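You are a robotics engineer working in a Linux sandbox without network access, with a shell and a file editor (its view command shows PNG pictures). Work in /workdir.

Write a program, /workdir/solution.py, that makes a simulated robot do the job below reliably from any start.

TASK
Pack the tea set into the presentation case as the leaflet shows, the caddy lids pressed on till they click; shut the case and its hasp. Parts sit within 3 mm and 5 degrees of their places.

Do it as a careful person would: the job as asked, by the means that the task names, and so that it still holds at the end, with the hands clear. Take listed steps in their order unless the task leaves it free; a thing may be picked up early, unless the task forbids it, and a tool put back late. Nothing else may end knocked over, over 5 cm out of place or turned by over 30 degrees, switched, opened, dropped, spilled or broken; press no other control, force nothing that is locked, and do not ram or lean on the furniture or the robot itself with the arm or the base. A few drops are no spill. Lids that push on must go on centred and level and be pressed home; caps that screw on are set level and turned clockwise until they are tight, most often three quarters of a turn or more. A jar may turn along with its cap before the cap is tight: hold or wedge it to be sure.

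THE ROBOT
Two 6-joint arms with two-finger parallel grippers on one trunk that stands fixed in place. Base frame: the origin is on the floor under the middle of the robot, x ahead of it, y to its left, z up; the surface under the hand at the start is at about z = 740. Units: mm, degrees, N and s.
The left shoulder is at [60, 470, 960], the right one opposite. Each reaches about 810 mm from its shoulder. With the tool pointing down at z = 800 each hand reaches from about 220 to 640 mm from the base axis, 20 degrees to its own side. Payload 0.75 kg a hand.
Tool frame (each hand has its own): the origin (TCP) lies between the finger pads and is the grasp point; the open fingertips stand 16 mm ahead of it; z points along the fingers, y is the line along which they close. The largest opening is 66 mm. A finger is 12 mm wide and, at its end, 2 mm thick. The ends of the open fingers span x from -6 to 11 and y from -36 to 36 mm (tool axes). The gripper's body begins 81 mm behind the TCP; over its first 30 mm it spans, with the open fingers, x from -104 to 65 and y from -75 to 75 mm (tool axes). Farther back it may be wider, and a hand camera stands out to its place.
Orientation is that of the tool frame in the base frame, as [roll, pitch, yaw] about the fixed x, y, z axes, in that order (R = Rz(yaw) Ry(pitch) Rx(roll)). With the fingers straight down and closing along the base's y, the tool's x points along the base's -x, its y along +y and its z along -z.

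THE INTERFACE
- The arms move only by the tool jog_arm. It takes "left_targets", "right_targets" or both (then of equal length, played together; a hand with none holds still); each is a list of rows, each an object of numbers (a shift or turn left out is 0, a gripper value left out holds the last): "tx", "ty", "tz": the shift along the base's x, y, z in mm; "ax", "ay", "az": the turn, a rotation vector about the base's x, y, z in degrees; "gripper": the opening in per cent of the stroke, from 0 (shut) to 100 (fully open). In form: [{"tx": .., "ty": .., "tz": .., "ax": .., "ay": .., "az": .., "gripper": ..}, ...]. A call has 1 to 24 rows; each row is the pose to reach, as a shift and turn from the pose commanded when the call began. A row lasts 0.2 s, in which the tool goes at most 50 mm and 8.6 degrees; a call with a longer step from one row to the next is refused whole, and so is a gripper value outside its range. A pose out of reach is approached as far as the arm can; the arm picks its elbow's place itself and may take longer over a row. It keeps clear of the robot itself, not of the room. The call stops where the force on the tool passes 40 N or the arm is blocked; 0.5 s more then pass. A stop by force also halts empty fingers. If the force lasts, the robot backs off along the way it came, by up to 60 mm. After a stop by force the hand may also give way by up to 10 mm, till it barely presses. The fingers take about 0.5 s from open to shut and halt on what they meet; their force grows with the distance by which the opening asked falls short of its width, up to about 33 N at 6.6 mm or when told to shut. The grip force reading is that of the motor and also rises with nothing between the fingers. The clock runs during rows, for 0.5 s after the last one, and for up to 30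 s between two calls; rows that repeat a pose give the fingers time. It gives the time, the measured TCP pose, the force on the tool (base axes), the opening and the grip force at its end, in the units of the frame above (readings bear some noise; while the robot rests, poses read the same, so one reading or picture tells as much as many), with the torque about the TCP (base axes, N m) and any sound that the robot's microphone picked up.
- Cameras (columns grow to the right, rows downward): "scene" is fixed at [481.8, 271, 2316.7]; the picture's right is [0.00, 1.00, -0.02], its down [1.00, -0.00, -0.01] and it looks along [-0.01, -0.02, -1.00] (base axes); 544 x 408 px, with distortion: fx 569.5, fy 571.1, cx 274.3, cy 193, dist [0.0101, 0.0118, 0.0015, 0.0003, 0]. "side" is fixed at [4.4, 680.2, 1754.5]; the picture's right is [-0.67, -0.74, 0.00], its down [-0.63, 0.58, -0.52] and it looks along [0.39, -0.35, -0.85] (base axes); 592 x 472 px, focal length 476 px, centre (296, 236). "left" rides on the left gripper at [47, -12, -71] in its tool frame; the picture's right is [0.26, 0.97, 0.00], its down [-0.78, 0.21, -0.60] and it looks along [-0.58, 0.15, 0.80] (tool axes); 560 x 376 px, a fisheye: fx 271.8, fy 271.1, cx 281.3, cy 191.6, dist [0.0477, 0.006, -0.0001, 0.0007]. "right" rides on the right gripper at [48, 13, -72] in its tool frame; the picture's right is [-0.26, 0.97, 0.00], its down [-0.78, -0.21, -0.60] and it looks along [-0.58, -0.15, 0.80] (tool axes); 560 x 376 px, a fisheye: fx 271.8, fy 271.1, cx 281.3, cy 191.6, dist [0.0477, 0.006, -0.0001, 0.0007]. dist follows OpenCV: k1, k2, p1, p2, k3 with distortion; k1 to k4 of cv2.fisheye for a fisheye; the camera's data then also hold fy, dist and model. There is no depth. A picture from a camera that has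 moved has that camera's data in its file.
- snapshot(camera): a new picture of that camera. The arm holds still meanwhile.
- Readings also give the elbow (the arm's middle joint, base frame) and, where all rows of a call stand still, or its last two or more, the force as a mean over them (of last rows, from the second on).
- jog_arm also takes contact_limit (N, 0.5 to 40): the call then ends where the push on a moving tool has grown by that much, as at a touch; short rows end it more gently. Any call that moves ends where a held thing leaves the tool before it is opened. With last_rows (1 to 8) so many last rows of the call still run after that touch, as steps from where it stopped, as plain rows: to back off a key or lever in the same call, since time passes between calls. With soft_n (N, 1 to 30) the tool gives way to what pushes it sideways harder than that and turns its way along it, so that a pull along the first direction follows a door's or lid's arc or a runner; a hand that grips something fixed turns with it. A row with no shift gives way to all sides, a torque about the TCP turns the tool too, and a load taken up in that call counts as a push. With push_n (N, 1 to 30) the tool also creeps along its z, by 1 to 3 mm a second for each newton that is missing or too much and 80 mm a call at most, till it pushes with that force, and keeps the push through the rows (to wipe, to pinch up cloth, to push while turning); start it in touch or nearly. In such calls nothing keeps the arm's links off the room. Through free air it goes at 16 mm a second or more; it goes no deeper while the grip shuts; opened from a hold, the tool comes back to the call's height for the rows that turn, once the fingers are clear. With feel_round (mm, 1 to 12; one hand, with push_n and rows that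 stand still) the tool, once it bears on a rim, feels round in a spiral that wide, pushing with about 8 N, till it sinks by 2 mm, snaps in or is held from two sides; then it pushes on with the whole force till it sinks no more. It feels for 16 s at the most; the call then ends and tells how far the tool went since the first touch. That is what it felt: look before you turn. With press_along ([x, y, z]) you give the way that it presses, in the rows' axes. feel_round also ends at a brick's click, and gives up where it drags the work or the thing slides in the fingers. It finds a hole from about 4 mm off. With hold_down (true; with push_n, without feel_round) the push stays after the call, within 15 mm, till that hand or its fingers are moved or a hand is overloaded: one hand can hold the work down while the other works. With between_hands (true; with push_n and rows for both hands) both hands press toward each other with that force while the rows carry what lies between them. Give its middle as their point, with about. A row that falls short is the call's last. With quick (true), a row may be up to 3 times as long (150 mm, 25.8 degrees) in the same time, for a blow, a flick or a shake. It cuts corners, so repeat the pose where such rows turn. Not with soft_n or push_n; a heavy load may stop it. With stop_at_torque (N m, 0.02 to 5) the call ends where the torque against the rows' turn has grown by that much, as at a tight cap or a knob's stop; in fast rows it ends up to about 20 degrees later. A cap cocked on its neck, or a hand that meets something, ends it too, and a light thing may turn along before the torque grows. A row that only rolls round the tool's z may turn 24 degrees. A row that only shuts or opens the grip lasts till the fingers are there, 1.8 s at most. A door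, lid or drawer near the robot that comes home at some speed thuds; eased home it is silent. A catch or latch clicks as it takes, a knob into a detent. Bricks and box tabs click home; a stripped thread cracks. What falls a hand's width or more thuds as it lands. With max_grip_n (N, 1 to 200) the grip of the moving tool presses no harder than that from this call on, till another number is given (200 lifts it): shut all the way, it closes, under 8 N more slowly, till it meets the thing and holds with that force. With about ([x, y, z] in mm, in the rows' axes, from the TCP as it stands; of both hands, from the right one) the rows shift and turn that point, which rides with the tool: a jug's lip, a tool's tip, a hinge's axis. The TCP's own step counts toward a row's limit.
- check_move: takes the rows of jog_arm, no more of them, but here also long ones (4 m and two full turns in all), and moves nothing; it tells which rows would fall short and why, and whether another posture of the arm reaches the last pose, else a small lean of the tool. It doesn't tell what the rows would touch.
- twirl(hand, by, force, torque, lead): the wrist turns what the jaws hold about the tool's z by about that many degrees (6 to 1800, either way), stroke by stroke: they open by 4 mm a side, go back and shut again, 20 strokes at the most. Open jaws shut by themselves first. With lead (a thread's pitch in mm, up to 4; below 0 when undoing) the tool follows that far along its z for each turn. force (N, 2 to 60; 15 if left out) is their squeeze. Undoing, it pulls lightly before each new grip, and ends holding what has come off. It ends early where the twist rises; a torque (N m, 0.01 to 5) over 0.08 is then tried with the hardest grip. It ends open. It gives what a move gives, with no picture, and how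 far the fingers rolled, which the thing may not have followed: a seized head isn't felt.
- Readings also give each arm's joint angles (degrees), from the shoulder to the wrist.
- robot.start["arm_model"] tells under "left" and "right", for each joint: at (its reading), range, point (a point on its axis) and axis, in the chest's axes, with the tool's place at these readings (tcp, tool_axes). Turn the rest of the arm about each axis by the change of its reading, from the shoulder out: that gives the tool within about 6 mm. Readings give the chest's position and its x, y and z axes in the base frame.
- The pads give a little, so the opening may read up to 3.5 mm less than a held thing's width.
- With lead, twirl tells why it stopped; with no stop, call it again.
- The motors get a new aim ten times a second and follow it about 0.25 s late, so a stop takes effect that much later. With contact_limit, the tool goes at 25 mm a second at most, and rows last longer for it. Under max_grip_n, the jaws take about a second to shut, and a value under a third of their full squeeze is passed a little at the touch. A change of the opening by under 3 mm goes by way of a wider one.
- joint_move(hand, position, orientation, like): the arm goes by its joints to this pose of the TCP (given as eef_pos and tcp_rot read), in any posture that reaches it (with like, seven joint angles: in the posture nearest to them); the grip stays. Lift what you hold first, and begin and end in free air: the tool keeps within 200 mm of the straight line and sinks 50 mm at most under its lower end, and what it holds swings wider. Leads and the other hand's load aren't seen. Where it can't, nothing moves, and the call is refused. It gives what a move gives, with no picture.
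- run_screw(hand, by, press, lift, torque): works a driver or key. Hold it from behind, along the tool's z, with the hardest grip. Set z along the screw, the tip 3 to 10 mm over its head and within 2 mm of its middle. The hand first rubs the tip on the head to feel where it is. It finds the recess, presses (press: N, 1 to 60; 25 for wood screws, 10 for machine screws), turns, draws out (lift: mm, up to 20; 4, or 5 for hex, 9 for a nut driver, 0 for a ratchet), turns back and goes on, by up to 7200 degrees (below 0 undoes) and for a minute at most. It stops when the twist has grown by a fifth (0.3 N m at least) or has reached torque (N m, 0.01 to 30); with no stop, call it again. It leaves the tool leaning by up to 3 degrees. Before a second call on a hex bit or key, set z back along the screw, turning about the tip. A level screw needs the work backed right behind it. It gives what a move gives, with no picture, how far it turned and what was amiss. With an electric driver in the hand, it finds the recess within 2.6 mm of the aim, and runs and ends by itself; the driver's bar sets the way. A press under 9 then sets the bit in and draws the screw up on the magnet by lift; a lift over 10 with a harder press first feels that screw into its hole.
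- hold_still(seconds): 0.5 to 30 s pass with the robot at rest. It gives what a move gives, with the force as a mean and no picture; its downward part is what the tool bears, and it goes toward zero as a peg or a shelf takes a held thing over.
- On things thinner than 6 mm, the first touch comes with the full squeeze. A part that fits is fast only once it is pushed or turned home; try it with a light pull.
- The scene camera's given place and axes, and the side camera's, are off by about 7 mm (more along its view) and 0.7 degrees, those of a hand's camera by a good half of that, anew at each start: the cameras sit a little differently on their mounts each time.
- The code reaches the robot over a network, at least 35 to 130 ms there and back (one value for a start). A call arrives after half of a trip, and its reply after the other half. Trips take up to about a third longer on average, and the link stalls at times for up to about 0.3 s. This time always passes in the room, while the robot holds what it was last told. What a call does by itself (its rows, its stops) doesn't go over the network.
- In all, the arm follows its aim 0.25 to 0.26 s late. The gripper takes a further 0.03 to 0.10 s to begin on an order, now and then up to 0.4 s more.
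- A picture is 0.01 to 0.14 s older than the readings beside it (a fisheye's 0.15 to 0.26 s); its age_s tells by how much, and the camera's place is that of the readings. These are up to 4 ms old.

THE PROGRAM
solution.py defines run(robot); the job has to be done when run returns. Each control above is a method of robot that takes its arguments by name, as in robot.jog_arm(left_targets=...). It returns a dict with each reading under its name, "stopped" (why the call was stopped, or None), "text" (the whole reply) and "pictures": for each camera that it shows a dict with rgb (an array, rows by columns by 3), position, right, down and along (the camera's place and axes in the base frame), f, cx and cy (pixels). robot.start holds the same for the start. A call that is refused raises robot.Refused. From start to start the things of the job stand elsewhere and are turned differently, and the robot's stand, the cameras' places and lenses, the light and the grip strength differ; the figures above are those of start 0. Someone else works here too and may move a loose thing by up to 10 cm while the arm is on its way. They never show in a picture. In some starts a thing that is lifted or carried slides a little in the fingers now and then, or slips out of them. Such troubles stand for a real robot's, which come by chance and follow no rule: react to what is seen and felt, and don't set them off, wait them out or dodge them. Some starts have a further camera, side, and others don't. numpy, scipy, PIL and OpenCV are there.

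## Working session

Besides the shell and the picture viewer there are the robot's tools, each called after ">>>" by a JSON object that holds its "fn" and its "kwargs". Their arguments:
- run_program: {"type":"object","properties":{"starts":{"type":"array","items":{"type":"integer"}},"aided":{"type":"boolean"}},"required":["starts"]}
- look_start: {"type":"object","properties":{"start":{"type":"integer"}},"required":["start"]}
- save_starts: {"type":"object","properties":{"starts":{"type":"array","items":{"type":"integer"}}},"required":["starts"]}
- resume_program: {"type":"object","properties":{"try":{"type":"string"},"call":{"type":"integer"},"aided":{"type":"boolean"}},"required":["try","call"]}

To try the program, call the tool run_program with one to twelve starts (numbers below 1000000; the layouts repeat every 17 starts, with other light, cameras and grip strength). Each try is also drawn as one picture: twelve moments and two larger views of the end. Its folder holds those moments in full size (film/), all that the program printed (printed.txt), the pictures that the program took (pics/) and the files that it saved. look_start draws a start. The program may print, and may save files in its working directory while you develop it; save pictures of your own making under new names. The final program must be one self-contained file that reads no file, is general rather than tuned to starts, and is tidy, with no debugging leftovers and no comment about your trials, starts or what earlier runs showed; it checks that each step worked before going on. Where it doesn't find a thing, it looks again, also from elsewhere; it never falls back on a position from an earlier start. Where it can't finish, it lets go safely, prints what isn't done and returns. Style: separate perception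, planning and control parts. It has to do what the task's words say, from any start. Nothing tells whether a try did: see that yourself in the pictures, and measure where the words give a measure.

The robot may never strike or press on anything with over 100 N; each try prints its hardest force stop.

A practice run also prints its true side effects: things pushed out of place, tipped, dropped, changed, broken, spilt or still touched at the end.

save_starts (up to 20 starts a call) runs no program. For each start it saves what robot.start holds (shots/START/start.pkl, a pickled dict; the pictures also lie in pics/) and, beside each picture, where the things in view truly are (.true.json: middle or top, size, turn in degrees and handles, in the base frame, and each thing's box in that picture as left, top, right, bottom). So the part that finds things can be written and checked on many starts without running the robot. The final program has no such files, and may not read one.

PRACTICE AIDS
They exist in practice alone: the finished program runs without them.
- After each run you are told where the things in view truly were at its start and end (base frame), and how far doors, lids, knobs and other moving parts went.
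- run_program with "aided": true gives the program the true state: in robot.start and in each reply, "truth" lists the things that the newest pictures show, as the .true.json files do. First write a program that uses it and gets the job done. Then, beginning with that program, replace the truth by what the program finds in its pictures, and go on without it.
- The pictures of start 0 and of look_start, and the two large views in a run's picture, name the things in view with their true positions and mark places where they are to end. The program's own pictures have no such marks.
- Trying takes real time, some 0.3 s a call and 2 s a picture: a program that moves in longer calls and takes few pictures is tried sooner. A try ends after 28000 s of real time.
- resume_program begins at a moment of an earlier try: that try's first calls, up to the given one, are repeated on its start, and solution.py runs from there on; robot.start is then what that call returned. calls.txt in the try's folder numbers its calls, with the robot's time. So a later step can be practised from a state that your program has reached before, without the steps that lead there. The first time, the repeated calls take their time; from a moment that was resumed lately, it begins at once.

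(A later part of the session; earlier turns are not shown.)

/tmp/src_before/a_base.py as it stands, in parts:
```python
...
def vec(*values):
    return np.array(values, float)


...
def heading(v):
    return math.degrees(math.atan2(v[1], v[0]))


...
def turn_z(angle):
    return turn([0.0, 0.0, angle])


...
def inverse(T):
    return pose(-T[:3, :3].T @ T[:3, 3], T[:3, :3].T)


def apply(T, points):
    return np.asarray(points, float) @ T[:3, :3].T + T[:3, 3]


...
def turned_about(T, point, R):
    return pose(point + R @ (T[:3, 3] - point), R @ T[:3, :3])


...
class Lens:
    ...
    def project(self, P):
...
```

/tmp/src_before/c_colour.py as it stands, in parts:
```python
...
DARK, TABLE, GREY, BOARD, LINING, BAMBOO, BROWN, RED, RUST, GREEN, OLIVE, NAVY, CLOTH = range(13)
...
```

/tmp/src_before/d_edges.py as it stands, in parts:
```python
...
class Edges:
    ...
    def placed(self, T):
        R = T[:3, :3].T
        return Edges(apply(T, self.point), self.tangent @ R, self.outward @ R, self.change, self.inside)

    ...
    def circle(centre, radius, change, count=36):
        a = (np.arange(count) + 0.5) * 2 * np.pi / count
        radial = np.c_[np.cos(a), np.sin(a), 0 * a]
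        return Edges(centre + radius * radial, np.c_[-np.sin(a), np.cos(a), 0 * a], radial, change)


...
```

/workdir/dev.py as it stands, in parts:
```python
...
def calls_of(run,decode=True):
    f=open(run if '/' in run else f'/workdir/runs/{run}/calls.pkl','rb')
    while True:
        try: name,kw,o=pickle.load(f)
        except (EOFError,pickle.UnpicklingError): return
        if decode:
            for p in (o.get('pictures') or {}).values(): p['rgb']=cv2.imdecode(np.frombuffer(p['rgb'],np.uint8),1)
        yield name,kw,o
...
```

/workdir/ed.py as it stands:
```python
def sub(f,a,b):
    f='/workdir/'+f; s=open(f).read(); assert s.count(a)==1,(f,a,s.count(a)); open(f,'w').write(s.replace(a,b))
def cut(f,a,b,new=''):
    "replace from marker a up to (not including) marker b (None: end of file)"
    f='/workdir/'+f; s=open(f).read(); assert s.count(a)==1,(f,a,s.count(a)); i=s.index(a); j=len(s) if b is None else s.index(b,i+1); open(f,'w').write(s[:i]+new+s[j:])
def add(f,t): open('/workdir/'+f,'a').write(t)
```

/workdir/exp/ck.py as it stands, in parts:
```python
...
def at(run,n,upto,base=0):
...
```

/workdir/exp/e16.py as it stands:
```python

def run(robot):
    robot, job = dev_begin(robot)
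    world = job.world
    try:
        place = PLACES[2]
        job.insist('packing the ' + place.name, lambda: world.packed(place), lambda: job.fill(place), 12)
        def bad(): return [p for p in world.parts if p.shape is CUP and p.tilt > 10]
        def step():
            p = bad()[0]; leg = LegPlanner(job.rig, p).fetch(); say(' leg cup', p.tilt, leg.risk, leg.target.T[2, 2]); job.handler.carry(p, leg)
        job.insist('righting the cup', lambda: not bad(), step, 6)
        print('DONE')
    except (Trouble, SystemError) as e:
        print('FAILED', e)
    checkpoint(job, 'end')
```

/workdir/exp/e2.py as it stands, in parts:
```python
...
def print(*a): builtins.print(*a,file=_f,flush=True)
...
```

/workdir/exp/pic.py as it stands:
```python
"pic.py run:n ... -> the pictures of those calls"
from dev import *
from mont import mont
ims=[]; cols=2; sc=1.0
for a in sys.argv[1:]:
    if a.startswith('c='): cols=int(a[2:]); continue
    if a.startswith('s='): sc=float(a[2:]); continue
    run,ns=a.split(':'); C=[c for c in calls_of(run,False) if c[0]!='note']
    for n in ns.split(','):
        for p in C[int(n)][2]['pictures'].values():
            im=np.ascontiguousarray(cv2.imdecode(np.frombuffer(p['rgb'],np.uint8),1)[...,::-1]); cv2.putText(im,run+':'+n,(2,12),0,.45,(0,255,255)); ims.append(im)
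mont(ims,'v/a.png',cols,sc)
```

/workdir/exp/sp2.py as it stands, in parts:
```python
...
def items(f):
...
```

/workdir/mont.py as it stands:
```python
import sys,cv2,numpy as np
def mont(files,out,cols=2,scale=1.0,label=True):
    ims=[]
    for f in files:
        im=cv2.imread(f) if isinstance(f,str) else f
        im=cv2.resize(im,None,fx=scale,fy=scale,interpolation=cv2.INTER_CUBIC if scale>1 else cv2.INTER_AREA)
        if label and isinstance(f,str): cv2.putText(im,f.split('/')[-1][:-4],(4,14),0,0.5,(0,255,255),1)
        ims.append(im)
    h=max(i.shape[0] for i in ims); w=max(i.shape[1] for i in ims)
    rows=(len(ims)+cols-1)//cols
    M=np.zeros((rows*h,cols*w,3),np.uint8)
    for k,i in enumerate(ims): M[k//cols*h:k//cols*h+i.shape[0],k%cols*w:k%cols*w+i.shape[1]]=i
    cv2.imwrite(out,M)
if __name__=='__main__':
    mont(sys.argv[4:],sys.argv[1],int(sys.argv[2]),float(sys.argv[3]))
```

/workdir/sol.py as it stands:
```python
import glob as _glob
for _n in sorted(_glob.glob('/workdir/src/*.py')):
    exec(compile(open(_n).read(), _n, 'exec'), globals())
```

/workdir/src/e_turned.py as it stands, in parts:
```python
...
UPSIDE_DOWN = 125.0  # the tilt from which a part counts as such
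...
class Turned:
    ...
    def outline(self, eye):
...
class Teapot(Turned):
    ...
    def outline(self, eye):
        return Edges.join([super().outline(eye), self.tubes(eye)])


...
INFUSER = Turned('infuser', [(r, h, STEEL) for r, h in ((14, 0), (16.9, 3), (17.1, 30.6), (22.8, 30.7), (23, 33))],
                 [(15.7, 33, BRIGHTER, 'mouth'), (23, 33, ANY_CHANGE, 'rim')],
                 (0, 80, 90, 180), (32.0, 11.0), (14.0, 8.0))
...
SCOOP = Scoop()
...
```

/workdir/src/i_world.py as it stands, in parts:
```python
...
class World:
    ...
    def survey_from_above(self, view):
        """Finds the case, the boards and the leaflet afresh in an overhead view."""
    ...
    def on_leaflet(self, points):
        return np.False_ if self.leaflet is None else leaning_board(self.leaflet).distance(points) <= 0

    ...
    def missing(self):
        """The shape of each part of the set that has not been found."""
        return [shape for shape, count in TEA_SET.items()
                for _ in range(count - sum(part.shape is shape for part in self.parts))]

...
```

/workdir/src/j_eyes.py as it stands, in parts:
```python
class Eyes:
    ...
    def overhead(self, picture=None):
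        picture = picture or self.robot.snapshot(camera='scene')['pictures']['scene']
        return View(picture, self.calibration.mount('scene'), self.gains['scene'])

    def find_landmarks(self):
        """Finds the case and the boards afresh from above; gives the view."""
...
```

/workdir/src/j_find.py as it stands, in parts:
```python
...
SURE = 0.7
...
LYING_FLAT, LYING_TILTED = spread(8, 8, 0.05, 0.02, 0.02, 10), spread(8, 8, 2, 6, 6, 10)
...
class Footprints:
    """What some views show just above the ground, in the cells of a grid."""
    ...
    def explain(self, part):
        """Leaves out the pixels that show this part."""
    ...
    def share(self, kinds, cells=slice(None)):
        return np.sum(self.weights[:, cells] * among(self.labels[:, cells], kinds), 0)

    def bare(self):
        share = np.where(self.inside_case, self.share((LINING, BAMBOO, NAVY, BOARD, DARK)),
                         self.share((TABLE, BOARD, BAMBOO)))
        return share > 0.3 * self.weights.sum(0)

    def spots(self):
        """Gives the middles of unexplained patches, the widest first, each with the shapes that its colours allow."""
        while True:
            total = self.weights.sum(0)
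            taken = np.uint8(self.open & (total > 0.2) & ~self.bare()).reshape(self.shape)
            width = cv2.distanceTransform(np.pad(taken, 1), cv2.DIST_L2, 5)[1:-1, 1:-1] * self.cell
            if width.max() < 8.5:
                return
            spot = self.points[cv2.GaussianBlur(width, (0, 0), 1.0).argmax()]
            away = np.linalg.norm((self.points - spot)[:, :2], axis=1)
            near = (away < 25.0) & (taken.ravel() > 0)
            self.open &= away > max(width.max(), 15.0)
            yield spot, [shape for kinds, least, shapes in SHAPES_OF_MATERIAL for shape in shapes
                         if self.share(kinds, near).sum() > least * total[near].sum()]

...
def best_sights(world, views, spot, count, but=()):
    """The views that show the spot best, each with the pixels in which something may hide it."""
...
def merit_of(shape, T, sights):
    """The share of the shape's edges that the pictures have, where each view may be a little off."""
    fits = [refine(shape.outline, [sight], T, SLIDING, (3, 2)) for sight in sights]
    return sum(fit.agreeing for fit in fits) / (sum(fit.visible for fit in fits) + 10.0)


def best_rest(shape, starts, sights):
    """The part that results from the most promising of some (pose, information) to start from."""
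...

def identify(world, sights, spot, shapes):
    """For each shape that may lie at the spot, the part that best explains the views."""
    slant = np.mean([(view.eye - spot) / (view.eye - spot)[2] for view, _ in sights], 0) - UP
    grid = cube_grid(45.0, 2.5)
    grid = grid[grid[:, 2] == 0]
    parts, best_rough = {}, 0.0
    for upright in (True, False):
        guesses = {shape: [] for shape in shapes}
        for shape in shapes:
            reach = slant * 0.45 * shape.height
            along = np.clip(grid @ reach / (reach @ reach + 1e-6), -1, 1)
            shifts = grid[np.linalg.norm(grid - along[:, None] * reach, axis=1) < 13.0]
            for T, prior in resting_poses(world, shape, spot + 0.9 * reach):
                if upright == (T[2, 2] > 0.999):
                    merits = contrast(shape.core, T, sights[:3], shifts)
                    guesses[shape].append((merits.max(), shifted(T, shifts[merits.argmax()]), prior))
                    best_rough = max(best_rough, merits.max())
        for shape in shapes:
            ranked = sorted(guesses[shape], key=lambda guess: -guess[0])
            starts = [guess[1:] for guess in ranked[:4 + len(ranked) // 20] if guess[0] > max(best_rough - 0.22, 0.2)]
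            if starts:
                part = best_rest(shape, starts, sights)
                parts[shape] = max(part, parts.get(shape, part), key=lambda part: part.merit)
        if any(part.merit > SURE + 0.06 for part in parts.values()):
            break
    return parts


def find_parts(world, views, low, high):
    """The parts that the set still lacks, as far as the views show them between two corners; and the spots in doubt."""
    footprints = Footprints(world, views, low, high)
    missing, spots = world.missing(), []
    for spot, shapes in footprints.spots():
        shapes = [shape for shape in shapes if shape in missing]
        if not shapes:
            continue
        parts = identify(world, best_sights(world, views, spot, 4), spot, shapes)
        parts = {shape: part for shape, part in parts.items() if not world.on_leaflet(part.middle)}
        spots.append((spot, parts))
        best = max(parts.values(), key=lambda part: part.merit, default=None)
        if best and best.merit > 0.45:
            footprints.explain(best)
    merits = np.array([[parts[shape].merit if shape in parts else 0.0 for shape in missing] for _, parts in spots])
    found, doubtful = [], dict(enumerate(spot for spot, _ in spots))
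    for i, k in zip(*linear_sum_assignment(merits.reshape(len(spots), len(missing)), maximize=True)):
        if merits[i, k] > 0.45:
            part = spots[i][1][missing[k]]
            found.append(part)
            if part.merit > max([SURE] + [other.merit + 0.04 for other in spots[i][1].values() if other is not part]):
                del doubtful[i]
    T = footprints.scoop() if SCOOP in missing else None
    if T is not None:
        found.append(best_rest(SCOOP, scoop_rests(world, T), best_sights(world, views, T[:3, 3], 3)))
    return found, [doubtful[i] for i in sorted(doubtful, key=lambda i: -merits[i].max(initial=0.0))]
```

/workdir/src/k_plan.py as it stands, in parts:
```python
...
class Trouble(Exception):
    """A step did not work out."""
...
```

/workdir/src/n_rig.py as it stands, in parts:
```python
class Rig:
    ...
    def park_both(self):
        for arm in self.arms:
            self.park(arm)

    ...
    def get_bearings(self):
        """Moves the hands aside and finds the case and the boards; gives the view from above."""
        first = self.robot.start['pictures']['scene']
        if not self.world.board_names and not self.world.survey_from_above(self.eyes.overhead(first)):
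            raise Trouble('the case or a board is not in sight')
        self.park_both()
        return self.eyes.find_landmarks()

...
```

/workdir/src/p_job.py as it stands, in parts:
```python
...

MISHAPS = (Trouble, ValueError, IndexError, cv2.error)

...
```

>>> {"fn": "resume_program", "kwargs": {"try": "045_start85", "call": 301, "aided": true}}

```text
start 85: the program crashed; ended at 565 s after 20 calls; force stops 0; side effects: none; picture: runs/046_start85/film.png
truly, at the start (base frame, mm): presentation case middle [495.0, 180.0, 762.0], turned -9.0 degrees; teapot middle [343.0, 543.0, 773.0], turned -90.0 degrees; infuser middle [256.0, 389.0, 757.0], turned 88.0 degrees; teapot lid middle [622.0, 674.0, 752.0], turned -16.0 degrees; pitcher middle [424.0, 557.0, 773.0], turned -70.0 degrees; tea sieve middle [494.0, 405.0, 757.0], turned 65.0 degrees; red caddy middle [580.0, 601.0, 777.0], turned -177.0 degrees; green caddy middle [595.0, 396.0, 777.0], turned -166.0 degrees; bamboo saucer middle [328.0, -13.0, 754.0], turned -47.0 degrees; flowered cup middle [619.0, 2.0, 757.0], turned 177.0 degrees; bamboo saucer middle [395.0, -332.0, 747.0], turned -3.0 degrees; flowered cup middle [570.0, -162.0, 765.0], turned -88.0 degrees; bamboo saucer middle [430.0, -61.0, 755.0], turned -90.0 degrees; flowered cup middle [401.0, -224.0, 765.0], turned -98.0 degrees; bamboo saucer middle [381.0, -142.0, 755.0], turned -2.0 degrees; flowered cup middle [684.0, -176.0, 757.0], turned -161.0 degrees
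truly, at the end (base frame, mm): presentation case middle [463.0, 168.0, 762.0], turned -91.0 degrees; teapot middle [519.0, 255.0, 774.0], turned -91.0 degrees; infuser middle [416.0, 599.0, 768.0], turned 120.0 degrees; teapot lid middle [622.0, 674.0, 752.0], turned -16.0 degrees; pitcher middle [518.0, 154.0, 777.0], turned -164.0 degrees; tea sieve middle [466.0, 462.0, 757.0], turned 48.0 degrees; red caddy middle [581.0, 609.0, 777.0], turned -177.0 degrees; green caddy middle [597.0, 404.0, 777.0], turned -166.0 degrees; bamboo saucer middle [328.0, -13.0, 754.0], turned -47.0 degrees; flowered cup middle [501.0, 605.0, 765.0], turned -61.0 degrees; bamboo saucer middle [395.0, -332.0, 747.0], turned -3.0 degrees; flowered cup middle [570.0, -162.0, 765.0], turned -88.0 degrees; bamboo saucer middle [430.0, -61.0, 755.0], turned -90.0 degrees; flowered cup middle [375.0, -216.0, 765.0], turned -126.0 degrees; bamboo saucer middle [380.0, -143.0, 755.0], turned -2.0 degrees; flowered cup middle [684.0, -176.0, 757.0], turned -161.0 degrees
packing the infuser: the infuser is not seen where it was set down
Traceback (most recent call last):
  File "solution.py", line 3715, in run
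    job.insist('packing the ' + place.name, lambda: world.packed(place), lambda: job.fill(place), 12)
    ~~~~~~~~~~^^^^^^^^^^^^^^^^^^^^^^^^^^^^^^^^^^^^^^^^^^^^^^^^^^^^^^^^^^^^^^^^^^^^^^^^^^^^^^^^^^^^^^^
  File "solution.py", line 3523, in insist
    self.recover(mishap)
    ~~~~~~~~~~~~^^^^^^^^
  File "solution.py", line 3553, in recover
    return rig.take_stock()
           ~~~~~~~~~~~~~~^^
  File "solution.py", line 3022, in take_stock
    views = self.survey(self.busy_points(self.get_bearings()))
                                         ~~~~~~~~~~~~~~~~~^^
  File "solution.py", line 3012, in get_bearings
    first = self.robot.start['pictures']['scene']
            ~~~~~~~~~~~~~~~~~~~~~~~~~~~~^^^^^^^^^
KeyError: 'scene'
```

```bash
cd /workdir && python3 - <<'EOF'
import sys; sys.path.insert(0,'/workdir')
from ed import sub, cut
cut('src/n_rig.py', "        first = self.robot.start['pictures']['scene']", "        self.park_both()\n        return self.eyes.find_landmarks()",
"""        world, pictures = self.world, self.robot.start['pictures']
        if not world.board_names and not world.survey_from_above(self.eyes.overhead(pictures['scene'])):
            raise Trouble('the case or a board is not in sight')
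""")
sub('src/p_job.py', "MISHAPS = (Trouble, ValueError, IndexError, cv2.error)", "MISHAPS = (Trouble, ArithmeticError, LookupError, ValueError, cv2.error)")
EOF
./build exp/rec.py exp/wrap.py exp/e16.py; cat runs/046_start85/log.txt | cut -c1-200
```

```text
3723 solution.py
== checkpoint 301 packing the infuser t 531.0 cpu 1
 leg infuser left risk 0.78 lean 30 tilt 180 [423.2 598.7 776.3]
   hover #2 infuser merit 0.59 d [-0.1 -0.3 -0.4 -0.  -0.   0.2] tilt 180.0 {'c': '50/53', 'l': '46/48'} 
   hover #4 infuser merit 0.63 d [-0.3 -0.1 -0.4 -0.  -0.   0.4] tilt 180.0 {'c': '38/40', 'l': '43/44'} 
   reached [-1.4  0.2  1. ]
   grip [-0.3 -0.3  1.2] gap 33.4 width 33.959420289855075
   lifted gap 33.4 force 10.0
   put risk 0.54
   held #13 infuser merit 0.77 d [-0.8  0.6 -0.2  0.7  1.2 -1.9] tilt 101.5 {'c': '21/36', 'l': '14/16'} 
   above [ 0.1 -0.5  0. ] stop 0.0
   lowered [-0.4 -1.1 -0.5] aim 0.0
   left #18 infuser merit 0.40 d [-10.1   7.9  -0.5   0.7   0.9   4.3] tilt 101.1 {'c': '79/89', 'l': '38/40'} 
!! trouble: the infuser is not seen where it was set down 
```

>>> {"fn": "resume_program", "kwargs": {"try": "045_start85", "call": 301, "aided": true}}

```text
start 85: the program ran to its end; ended at 896 s after 206 calls; force stops 0; side effects: none; picture: runs/047_start85/film.png
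truly, at the start (base frame, mm): presentation case middle [495.0, 180.0, 762.0], turned -9.0 degrees; teapot middle [343.0, 543.0, 773.0], turned -90.0 degrees; infuser middle [256.0, 389.0, 757.0], turned 88.0 degrees; teapot lid middle [622.0, 674.0, 752.0], turned -16.0 degrees; pitcher middle [424.0, 557.0, 773.0], turned -70.0 degrees; tea sieve middle [494.0, 405.0, 757.0], turned 65.0 degrees; red caddy middle [580.0, 601.0, 777.0], turned -177.0 degrees; green caddy middle [595.0, 396.0, 777.0], turned -166.0 degrees; bamboo saucer middle [328.0, -13.0, 754.0], turned -47.0 degrees; flowered cup middle [619.0, 2.0, 757.0], turned 177.0 degrees; bamboo saucer middle [395.0, -332.0, 747.0], turned -3.0 degrees; flowered cup middle [570.0, -162.0, 765.0], turned -88.0 degrees; bamboo saucer middle [430.0, -61.0, 755.0], turned -90.0 degrees; flowered cup middle [401.0, -224.0, 765.0], turned -98.0 degrees; bamboo saucer middle [381.0, -142.0, 755.0], turned -2.0 degrees; flowered cup middle [684.0, -176.0, 757.0], turned -161.0 degrees
truly, at the end (base frame, mm): presentation case middle [463.0, 168.0, 762.0], turned -91.0 degrees; teapot middle [521.0, 257.0, 774.0], turned -91.0 degrees; infuser middle [520.0, 256.0, 785.0], turned -170.0 degrees; teapot lid middle [622.0, 674.0, 752.0], turned -16.0 degrees; pitcher middle [518.0, 154.0, 777.0], turned -164.0 degrees; tea sieve middle [466.0, 462.0, 757.0], turned 48.0 degrees; red caddy middle [581.0, 609.0, 777.0], turned -177.0 degrees; green caddy middle [597.0, 404.0, 777.0], turned -166.0 degrees; bamboo saucer middle [328.0, -13.0, 754.0], turned -47.0 degrees; flowered cup middle [501.0, 605.0, 765.0], turned -61.0 degrees; bamboo saucer middle [395.0, -332.0, 747.0], turned -3.0 degrees; flowered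 cup middle [570.0, -162.0, 765.0], turned -88.0 degrees; bamboo saucer middle [430.0, -61.0, 755.0], turned -90.0 degrees; flowered cup middle [422.0, -253.0, 765.0], turned -69.0 degrees; bamboo saucer middle [380.0, -143.0, 755.0], turned -2.0 degrees; flowered cup middle [684.0, -176.0, 757.0], turned -161.0 degrees
packing the infuser: the infuser is not seen where it was set down
packing the infuser: the infuser is not found
righting the cup: the cup is not seen where it was set down
DONE
```

```bash
cd /workdir && grep -v 'reached\|lifted\|above\|put risk\|  grip\|case seen' runs/047_start85/log.txt | cut -c1-200
```

```text
== checkpoint 301 packing the infuser t 531.0 cpu 1
 leg infuser left risk 0.78 lean 30 tilt 180 [423.2 598.7 776.3]
   hover #2 infuser merit 0.60 d [-0.1 -0.5 -0.3 -0.  -0.   0.1] tilt 180.0 {'c': '49/52', 'l': '44/48'} 
   hover #4 infuser merit 0.62 d [-0.2  0.2 -0.5 -0.  -0.   0.3] tilt 180.0 {'c': '40/42', 'l': '43/44'} 
   held #13 infuser merit 0.76 d [-0.6  0.4 -0.2  0.8  1.7 -1.7] tilt 102.0 {'c': '24/39', 'l': '15/16'} 
   lowered [-0.5 -0.9 -0. ] aim 0.0
   left #18 infuser merit 0.40 d [-5.7  1.4 -0.3  1.5  3.7  4.8] tilt 104.0 {'c': '83/95', 'l': '38/40'} 
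!! trouble: the infuser is not seen where it was set down 
  stock [] unsure 0 spots 1 missing ['infuser']
  stock [] unsure 0 spots 0 missing ['infuser']
== checkpoint 358 packing the infuser t 622.2 cpu 10
  stock [('infuser', np.float64(0.6), array([433., 591., 768.]), 80)] unsure 1 spots 1 missing ['infuser']
  stock [] unsure 0 spots 0 missing ['infuser']
!! trouble: the infuser is not found 
== checkpoint 404 packing the infuser t 713.4 cpu 19
  stock [('infuser', np.float64(0.81), array([433., 592., 768.]), 81)] unsure 0 spots 0 missing []
 leg infuser left risk 1.08 lean 34 tilt 81 final
   hover #137 infuser merit 0.82 d [ 2.4 -2.4  1.4 -0.5 -1.   2.3] tilt 79.7 {'l': '22/23'} 
   hover #139 infuser merit 0.79 d [-0.3  0.2 -0.1  0.  -0.  -0.1] tilt 79.7 {'l': '7/8'} 
   held #147 infuser merit 0.83 d [-1.4  0.7 -1.4  2.5  0.8 -0.9] tilt 2.4 {'c': '41/45', 'l': '13/14'} 
   held #149 infuser merit 0.83 d [-0.  -0.3  0.  -0.2 -0.   0.1] tilt 0.2 {'c': '41/47', 'l': '7/8'} 
   entered [-0.5 -0.3 21.9] entry 30.3 turn [ 0.   0.2 -0.1]
   lowered [-1.2  0.8  6.6] aim 7.5
   left #155 infuser merit 0.71 d [1.  1.8 0.1 0.1 0.  0. ] tilt 0.1 {'c': '74/79', 'l': '9/10'} 
   judged [0.8 1.  0.1] tilt 0.1 turned 0.0 aside 1.3 raised 0.1 astride 2.8
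   judged [0.8 1.  0.1] tilt 0.1 turned 0.0 aside 1.3 raised 0.1 astride 2.8
== checkpoint 456 righting the cup t 802.2 cpu 25
 leg cup 179.99992404020227 0.9952491794785268 -0.17364817766692953
   hover #158 cup merit 0.67 d [-0.5  0.4  0.1 -0.  -0.  -0. ] tilt 180.0 {'c': '3/9', 'r': '43/44'} 
   hover #160 cup merit 0.66 d [-0.4 -0.1  0.2 -0.   0.  -0. ] tilt 180.0 {'c': '5/6', 'r': '37/38'} 
   held #167 cup merit 0.72 d [ 0.6 -0.4  0.7 -0.4 -0.2  0.1] tilt 100.4 {'r': '19/20'} 
   left #171 cup merit 0.22 d [-10.9  -3.6   0.3   0.9   0.8   1.3] tilt 98.8 {'r': '12/18'} 
!! trouble: the cup is not seen where it was set down 
  stock [('cup', np.float64(0.71), array([ 426., -260.,  765.]), 0)] unsure 0 spots 0 missing []
== checkpoint 507 end t 896.3 cpu 35
```

```bash
cd /workdir && grep -n snapshot runs/047_start85/calls.txt | tail -80 | awk '{print $1,$2,$3,$4,$5,$6}' | head -50 | tr '\n' ';'; ls runs/047_start85 | tr '\n' ' '
```

```text
303:303 536.9 s snapshot  ;305:305 538.5 s snapshot  ;314:314 554.4 s snapshot  ;319:319 560.6 s snapshot  ;323:323 567.2 s snapshot  ;325:325 569.3 s snapshot  ;327:327 572.2 s snapshot  ;329:329 574.3 s snapshot  ;332:332 580.5 s snapshot  ;334:334 582.4 s snapshot  ;336:336 584.1 s snapshot  ;338:338 587.2 s snapshot  ;340:340 591.4 s snapshot  ;344:344 603.8 s snapshot  ;346:346 605.5 s snapshot  ;348:348 607.8 s snapshot  ;350:350 610.9 s snapshot  ;352:352 614.1 s snapshot  ;354:354 616.0 s snapshot  ;356:356 619.1 s snapshot  ;358:358 622.2 s snapshot  ;361:361 634.4 s snapshot  ;363:363 636.6 s snapshot  ;365:365 639.1 s snapshot  ;367:367 641.2 s snapshot  ;369:369 643.7 s snapshot  ;371:371 646.2 s snapshot  ;373:373 650.1 s snapshot  ;375:375 654.2 s snapshot  ;378:378 663.7 s snapshot  ;380:380 665.6 s snapshot  ;382:382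 668.4 s snapshot  ;384:384 670.0 s snapshot  ;386:386 674.8 s snapshot  ;388:388 676.7 s snapshot  ;390:390 681.0 s snapshot  ;394:394 692.3 s snapshot  ;397:397 698.6 s snapshot  ;399:399 704.2 s snapshot  ;401:401 708.9 s snapshot  ;404:404 713.4 s snapshot  ;405:405 713.9 s snapshot  ;407:407 716.9 s snapshot  ;409:409 718.8 s snapshot  ;411:411 722.3 s snapshot  ;413:413 724.8 s snapshot  ;415:415 728.6 s snapshot  ;417:417 732.6 s snapshot  ;419:419 737.5 s snapshot  ;421:421 741.1 s snapshot  ;calls.pkl calls.txt ck301.pkl ck358.pkl ck404.pkl ck456.pkl ck507.pkl film film.png log.txt pics printed.txt solution.py 
```

```bash
cd /workdir && ./py exp/pic.py c=4 s=0.72 047_start85:18,22,43,45,47,49,51,53,55,57,93,96
```

```text
(no output)
```

View /workdir/v/a.png

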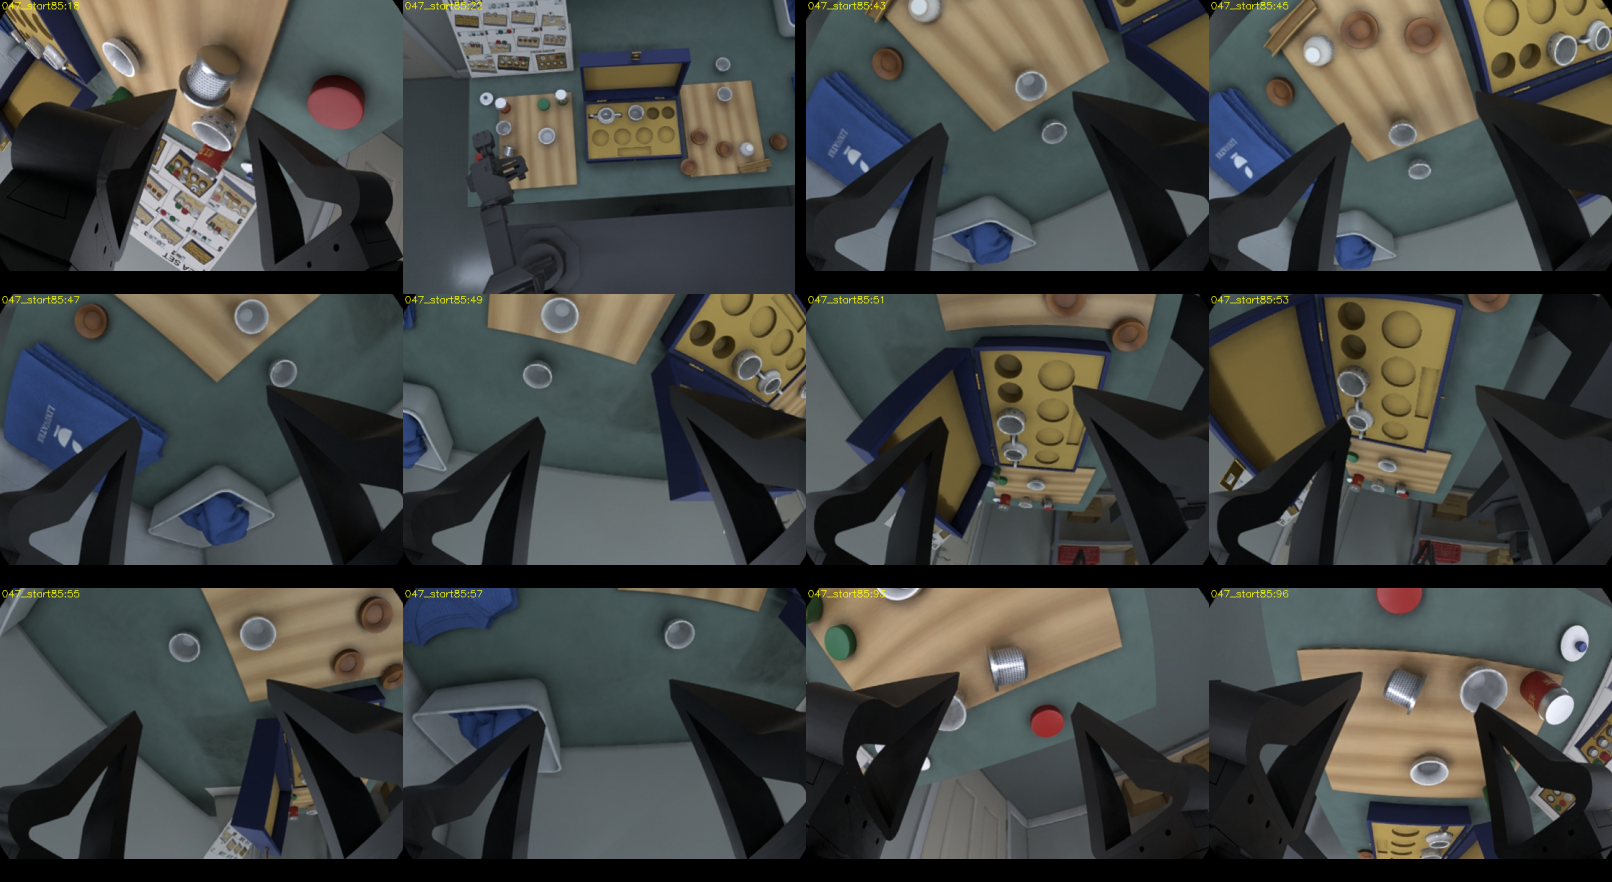

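```bash
cd /workdir && cat > /tmp/t2.py <<'EOF'
import sys; sys.path.insert(0,'/workdir/exp')
from ck import *
from mont import mont
ims=[]
for run,n,upto,base,skip,c in (('047_start85',301,354,301,4,(433,591)),('047_start85',358,397,301,0,(433,591)),('045_start86',257,296,0,2,(350,154))):
    job,views,top=at(run,n,upto,base); w=job.world; views=views[skip:]
    w.parts=[p for p in w.parts if p.shape is not INFUSER]
    f=Footprints(w,views,vec(*c)-60,vec(*c)+60); tot=f.weights.sum(0)
    sh=f.share((TABLE,BOARD,BAMBOO))/(tot+1e-6)
    im=cv2.applyColorMap(np.uint8(255*sh.reshape(f.shape)),cv2.COLORMAP_JET); im[(tot<0.2).reshape(f.shape)]=0; im[~f.open.reshape(f.shape)]//=3
    ims.append(cv2.resize(im,(280,280),interpolation=cv2.INTER_NEAREST))
    v=best_sights(w,views,vec(*c,760),1)[0][0]; u=v.project(vec(*c,760)).astype(int)
    pal=np.uint8([(0,0,0),(80,120,60),(200,200,200),(120,180,230),(0,220,255),(0,140,200),(20,60,120),(0,0,255),(0,80,255),(0,255,0),(0,160,120),(160,0,0),(255,100,0)])
    crop=lambda a:cv2.resize(cv2.getRectSubPix(np.ascontiguousarray(a),(110,110),tuple(map(float,u))),(280,280),interpolation=cv2.INTER_NEAREST)
    ims+= [crop(np.uint8(v.image.clip(0,255))[...,::-1]),crop(pal[v.labels])]
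    print(run,len(views),{s.name:round(p.merit,2) for s,p in identify(w,best_sights(w,views,vec(*c,755),4),vec(*c,755),[INFUSER]).items()})
mont(ims,'v/a.png',3,1.0)
EOF
./py /tmp/t2.py
```

```text
047_start85 14 {'infuser': np.float64(0.58)}
047_start85 16 {'infuser': np.float64(0.45)}
045_start86 12 {'infuser': np.float64(0.54)}
```

View /workdir/v/a.png

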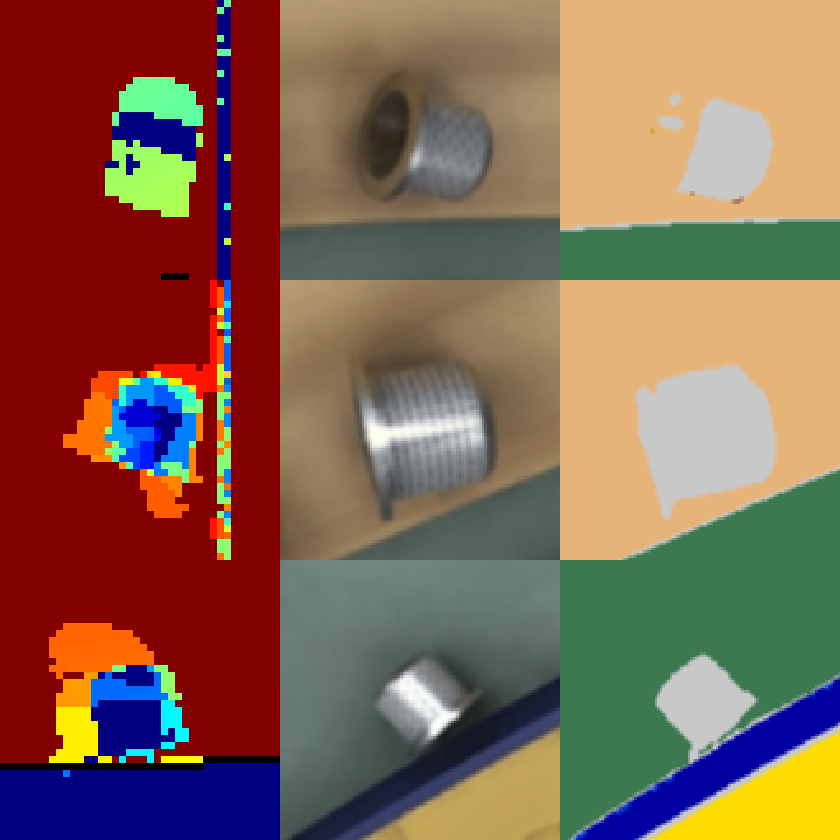

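```bash
cd /workdir && cat > /tmp/t3.py <<'EOF'
import sys; sys.path.insert(0,'/workdir/exp')
from ck import *
from mont import mont
ims=[]
for run,n,upto,base,skip,c in (('047_start85',301,354,301,4,(433,591)),('047_start85',358,397,301,0,(433,591)),('045_start86',257,296,0,2,(350,154))):
    job,views,top=at(run,n,upto,base); w=job.world; views=views[skip:]
    w.parts=[p for p in w.parts if p.shape is not INFUSER]
    S=best_sights(w,views,vec(*c,755),4)
    p=identify(w,S,vec(*c,755),[INFUSER])[INFUSER]
    print(run,p.merit,p.middle,p.tilt,heading(p.T[:3,2]),[(v.n,round(merit_of(INFUSER,p.T,[(v,h)]),2),v.support) for v,h in S])
    for v,h in (S+S)[:4]:
        u=v.project(vec(*c,760)).round(); im=np.uint8(v.image.clip(0,255))[...,::-1].copy(); im[h>0]//=2
        im=cv2.resize(cv2.getRectSubPix(im,(101,101),tuple(map(float,u))),(303,303),interpolation=cv2.INTER_CUBIC)
        for q in v.project(INFUSER.outline(apply(inverse(p.T),v.eye)).placed(p.T).point): cv2.circle(im,tuple(((q-u+50.5)*3).astype(int).tolist()),1,(0,0,255),-1)
        ims.append(im)
mont(ims,'v/a.png',4,1.0)
EOF
./py /tmp/t3.py
```

```text
047_start85 0.5846764362048937 [432.3 590.5 768.4] 79.12755505633233 -24.54193115933418 [(327, np.float64(0.57), {'left board': (np.float64(42.86081321267899), np.int64(43))}), (325, np.float64(0.52), {'case': (np.float64(72.65077936199285), np.int64(75)), 'left board': (np.float64(58.21604684216393), np.int64(59))})]
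047_start85 0.45236083806332555 [432.8 591.9 767.2] 78.51221354607156 -8.941962321126947 [(394, np.float64(0.36), {'left board': (np.float64(31.89082948090605), np.int64(32))}), (397, np.float64(0.4), {'case': (np.float64(110.47377008391727), np.int64(115)), 'left board': (np.float64(58.8758989954425), np.int64(64))}), (365, np.float64(0.46), {'left board': (np.float64(46.704551599642464), np.int64(47))})]
045_start86 0.544523847923504 [349.5 156.3 761.2] 90.89041437753798 0.3762304534769328 [(276, np.float64(0.46), {'case': (np.float64(214.96248159039231), np.int64(221)), 'left board': (np.float64(53.027821577007046), np.int64(54)), 'right board': (np.float64(16.395063284019667), np.int64(17))}), (272, np.float64(0.54), {'case': (np.float64(23.378451429418327), np.int64(24)), 'left board': (np.float64(75.98805659850076), np.int64(77))})]
```

View /workdir/v/a.png

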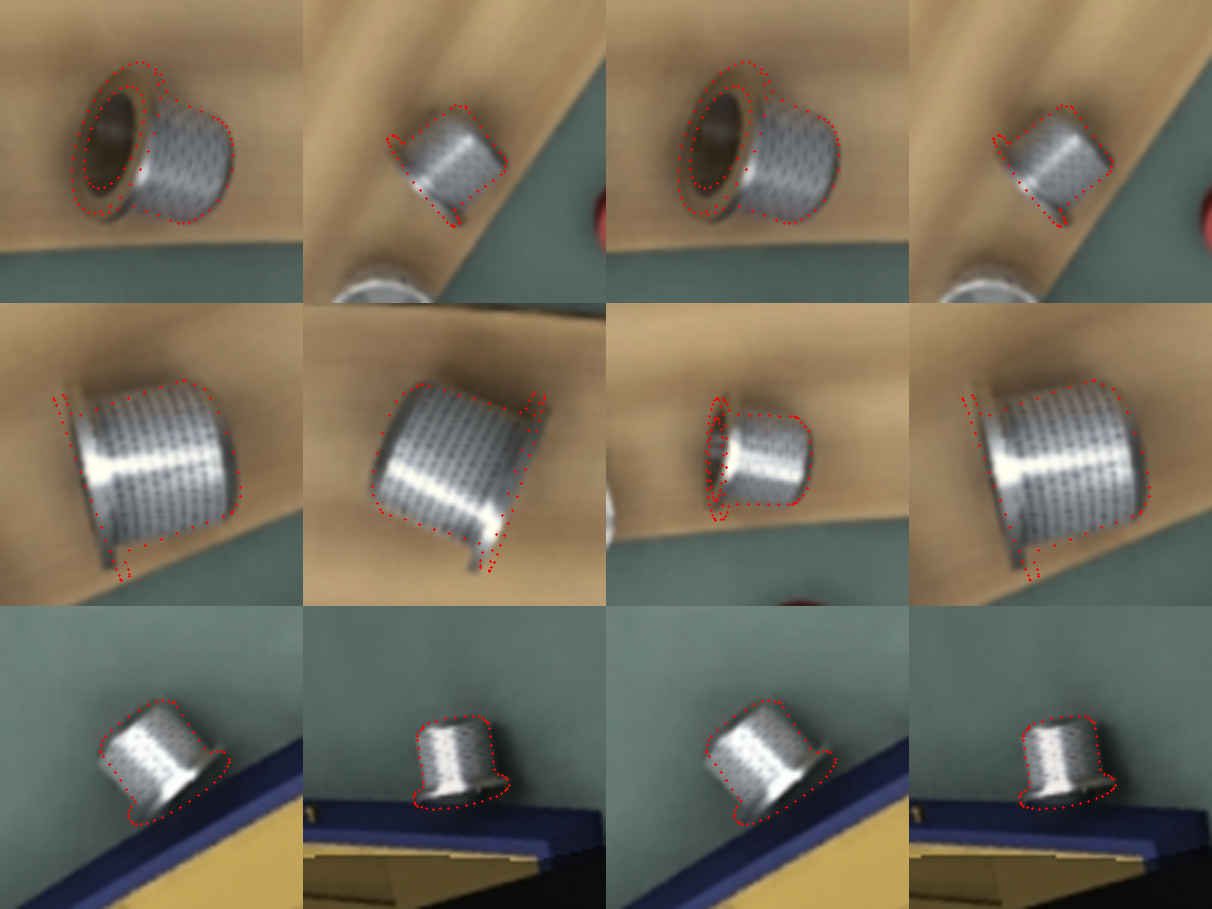

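```bash
cd /workdir && cat fpall; cat exp/fp*.py | cut -c1-250 | head -50; ls -la runs/*/calls.pkl | awk '{printf "%s:%dM ", $9, $5/1e6}' | sed 's#runs/##g; s#/calls.pkl##g'
```

```text
./py exp/fp.py 0 1 2 3 4 5 6 7 8 > v/o1.txt 2>&1 & ./py exp/fp.py 9 10 11 12 13 14 15 16 > v/o2.txt 2>&1; wait; cat v/o1.txt v/o2.txt
from mk import *
NAMES={'bamboo saucer':'saucer','flowered cup':'cup','tea sieve':'sieve'}
def align(W,truth):
    A=np.array([t['centre'] for t in truth if 'case' not in t['name']]); B=np.array([min((p.middle for p in W.parts),key=lambda m:norm(m-a)) for a in A]); k=np.linalg.norm(A-B,axis=1)<20; A,B=A[k],B[k]
    a,b=A-A.mean(0),B-B.mean(0); R=turn_z(math.degrees(math.atan2(np.sum(b[:,0]*a[:,1]-b[:,1]*a[:,0]),np.sum(a[:,:2]*b[:,:2])))); return pose((A.mean(0)-R@B.mean(0))*(1,1,0),R)
def check(i,W,truth,verbose=True):
    M=align(W,truth); out=[]
    for t in truth:
        if 'case' in t['name']: continue
        n=NAMES.get(t['name'],t['name']); p=min(W.parts,key=lambda p:norm(apply(M,p.middle)-t['centre'])); e=apply(M,p.middle)-t['centre']
        if p.shape.name!=n or norm(e)>20: out.append(f"MISS {n} {t['centre']} tilt {t['tilt']} got {p.shape.name} {p.merit:.2f}"); continue
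        if abs(e[2])>3 or norm(e)>4 or abs(p.tilt-t['tilt'])>5 or p.merit<.6 or (n=='teapot' and abs(wrap(heading(p.T[:3,0])-t['yaw']))>6): out.append(f"{n} e{np.round(e)} tilt {p.tilt:.0f}/{t['tilt']} m {p.merit:.2f}"+(f" yaw {heading(p.T[:3,0]):.0f
    print(i,len(W.parts),[s.name for s in W.missing()],'; '.join(out),flush=True)
if __name__=='__main__':
  for i in map(int,sys.argv[1:]):
    D=load(i); W=D['world']; t0=time.process_time()
    W.parts,doubt=find_parts(W,D['views'],W.middle[:2]+(-230,-600),W.middle[:2]+(400,580))
    print('%.0fs'%(time.process_time()-t0),[(int(d[0]-W.middle[0]),int(d[1]-W.middle[1])) for d in doubt if min(norm(p.middle-d) for p in W.parts)>45],end=' '); check(i,W,D['truth'])
    pickle.dump([(p.shape.name,p.T) for p in W.parts],open(f'exp/parts{i}.pkl','wb'))
008_start14:6M 008_start3:6M 009_start3:1M 010_start10:5M 011_start0:5M 011_start16:4M 012_start1:5M 012_start2:4M 012_start3:5M 012_start4:5M 012_start5:5M 012_start6:5M 012_start7:4M 012_start8:4M 013_start10:5M 013_start11:5M 013_start12:4M 013_start13:5M 013_start14:5M 013_start15:4M 013_start9:5M 014_start13:5M 014_start9:5M 015_start13:5M 015_start9:5M 016_start13:32M 016_start9:34M 017_start0:11M 017_start6:5M 017_start7:7M 017_start8:7M 018_start14:2M 019_start6:13M 020_start6:1M 021_start9:18M 022_start13:2M 022_start14:2M 023_start20:15M 023_start3:17M 023_start31:15M 023_start4:35M 024_start10:17M 024_start13:21M 024_start20:19M 024_start31:27M 024_start4:30M 024_start9:17M 025_start1:39M 025_start9:36M 026_start1:3M 027_start1:3M 028_start1:1M 029_start1:3M 030_start1:4M 031_start4:35M 032_start4:0M 033_start4:1M 034_start0:24M 035_start8:7M 036_start8:5M 037_start8:8M 039_start57:37M 040_start70:15M 040_start71:29M 040_start84:18M 043_start40:27M 044_start40:6M 045_start73:58M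 045_start78:55M 045_start82:51M 045_start85:30M 045_start86:77M 046_start85:1M 047_start85:23M 
```

```bash
cd /workdir && (time bash fpall) > /tmp/fp_before.txt 2>&1; cat /tmp/fp_before.txt | cut -c1-250; python3 - <<'EOF'
import sys; sys.path.insert(0,'/workdir')
from ed import sub, cut
sub('src/j_find.py', """    def bare(self):
""", """    def bare(self, quorum=0.3):
""")
sub('src/j_find.py', "return share > 0.3 * self.weights.sum(0)", "return share > quorum * self.weights.sum(0)")
cut('src/j_find.py', "    def spots(self):", "            width = cv2.distanceTransform", '''    def spots(self, quorum):
        """Gives the middles of unexplained patches, the widest first, each with the shapes that its colours allow.

        A cell counts as bare if that share of the views shows it so.
        """
        while True:
            total = self.weights.sum(0)
            taken = np.uint8(self.open & (total > 0.2) & ~self.bare(quorum)).reshape(self.shape)
''')
sub('src/j_find.py', """                part = best_rest(shape, starts, sights)
                parts[shape]""", """                part = swivelled(best_rest(shape, starts, sights), sights)
                parts[shape]""")
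sub('src/j_find.py', """def identify(world""", '''def swivelled(part, sights):
    """The part; if it lies on its side and fits only fairly, turned about the upright to where it fits best."""
    if not (35.0 < part.tilt < UPSIDE_DOWN and 0.3 < part.merit < SURE):
        return part
    starts = [(turned_about(part.T, part.middle, turn_z(angle)), LYING_TILTED) for angle in range(-14, 15, 7)]
    return max(part, best_rest(part.shape, starts, sights), key=lambda part: part.merit)


def identify(world''')
cut('src/j_find.py', "    missing, spots = world.missing(), []", "    merits = np.array([[parts[shape]", '''    missing, spots = world.missing(), []
    for quorum in (0.3, 0.65):
        for spot, shapes in footprints.spots(quorum):
            shapes = [shape for shape in shapes if shape in missing]
            if not shapes:
                continue
            parts = identify(world, best_sights(world, views, spot, 4), spot, shapes)
            parts = {shape: part for shape, part in parts.items() if not world.on_leaflet(part.middle)}
            best = max(parts.values(), key=lambda part: part.merit, default=None)
            if best and best.merit > 0.45:
                footprints.explain(best)
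            if quorum < 0.5 or best and best.merit > 0.35:
                spots.append((spot, parts))
        if sum(any(part.merit > 0.45 for part in parts.values()) for _, parts in spots) >= len(missing) - (SCOOP in missing):
            break
''')
EOF
(time bash fpall) > /tmp/fp_after.txt 2>&1; cat /tmp/fp_after.txt | cut -c1-250;  ./py /tmp/t3.py | cut -c1-90
```

```text
11s [(163, 450)] 0 18 [] infuser e[-1.  1. -1.] tilt 91/91 m 0.57
15s [(235, 203), (205, 564)] 1 18 [] 
19s [(298, 198), (235, 204), (265, 195), (352, 162), (208, 213), (316, 174), (283, 174)] 2 18 [] 
16s [(259, 153), (379, 72)] 3 18 [] 
15s [(237, 195)] 4 18 [] 
18s [(352, 90), (382, 75)] 5 18 [] MISS infuser [278.0, 329.0, 760.0] tilt 19 got teapot 0.74
7s [] 6 18 [] 
20s [(358, 186), (247, 186), (220, 198), (319, 153), (343, 135), (292, 180), (367, 117)] 7 18 [] 
14s [] 8 18 [] 
22s [(301, 240), (313, 156), (280, 501), (298, 267), (286, 438), (382, 114)] 9 18 [] 
17s [(286, 146), (310, 128), (379, 98), (244, 158)] 10 18 [] 
6s [] 11 18 [] 
11s [] 12 18 [] 
18s [(349, 215), (355, 188), (370, 134), (340, 245)] 13 18 [] 
10s [] 14 18 [] 
10s [(334, 174)] 15 18 [] 
10s [] 16 18 [] 

real	2m21.211s
user	4m6.479s
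sys	0m0.450s
14s [(163, 450)] 0 18 [] infuser e[-1.  1. -1.] tilt 91/91 m 0.57
18s [(205, 564), (235, 203)] 1 18 [] 
20s [(298, 198), (265, 195), (208, 213), (235, 204), (352, 162), (316, 174), (283, 174)] 2 18 [] 
16s [(259, 153), (379, 72)] 3 18 [] 
16s [(237, 195)] 4 18 [] 
23s [(352, 90), (382, 75)] 5 18 [] MISS infuser [278.0, 329.0, 760.0] tilt 19 got teapot 0.74
6s [] 6 18 [] 
21s [(358, 186), (247, 186), (220, 198), (292, 180), (319, 153), (343, 135), (367, 117)] 7 18 [] 
18s [] 8 18 [] 
29s [(313, 156), (301, 240), (280, 501), (286, 438), (298, 267), (382, 114)] 9 18 [] 
17s [(286, 146), (379, 98), (310, 128), (244, 158)] 10 18 [] 
7s [] 11 18 [] 
12s [] 12 18 [] 
19s [(355, 188), (343, 239), (370, 134)] 13 18 [] 
11s [] 14 18 [] 
10s [(334, 174)] 15 18 [] 
10s [] 16 18 [] 

real	2m38.320s
user	4m34.326s
sys	0m0.340s
047_start85 0.829545419533527 [432.8 591.1 768.6] 79.42338183152089 -17.60659005227295 [(3
047_start85 0.75624283605545 [432.7 591.5 767.4] 79.16592793269582 -16.942947842666253 [(3
045_start86 0.5995030675765124 [349.4 154.6 759.8] 89.13229551792271 12.191534611039142 [(
```

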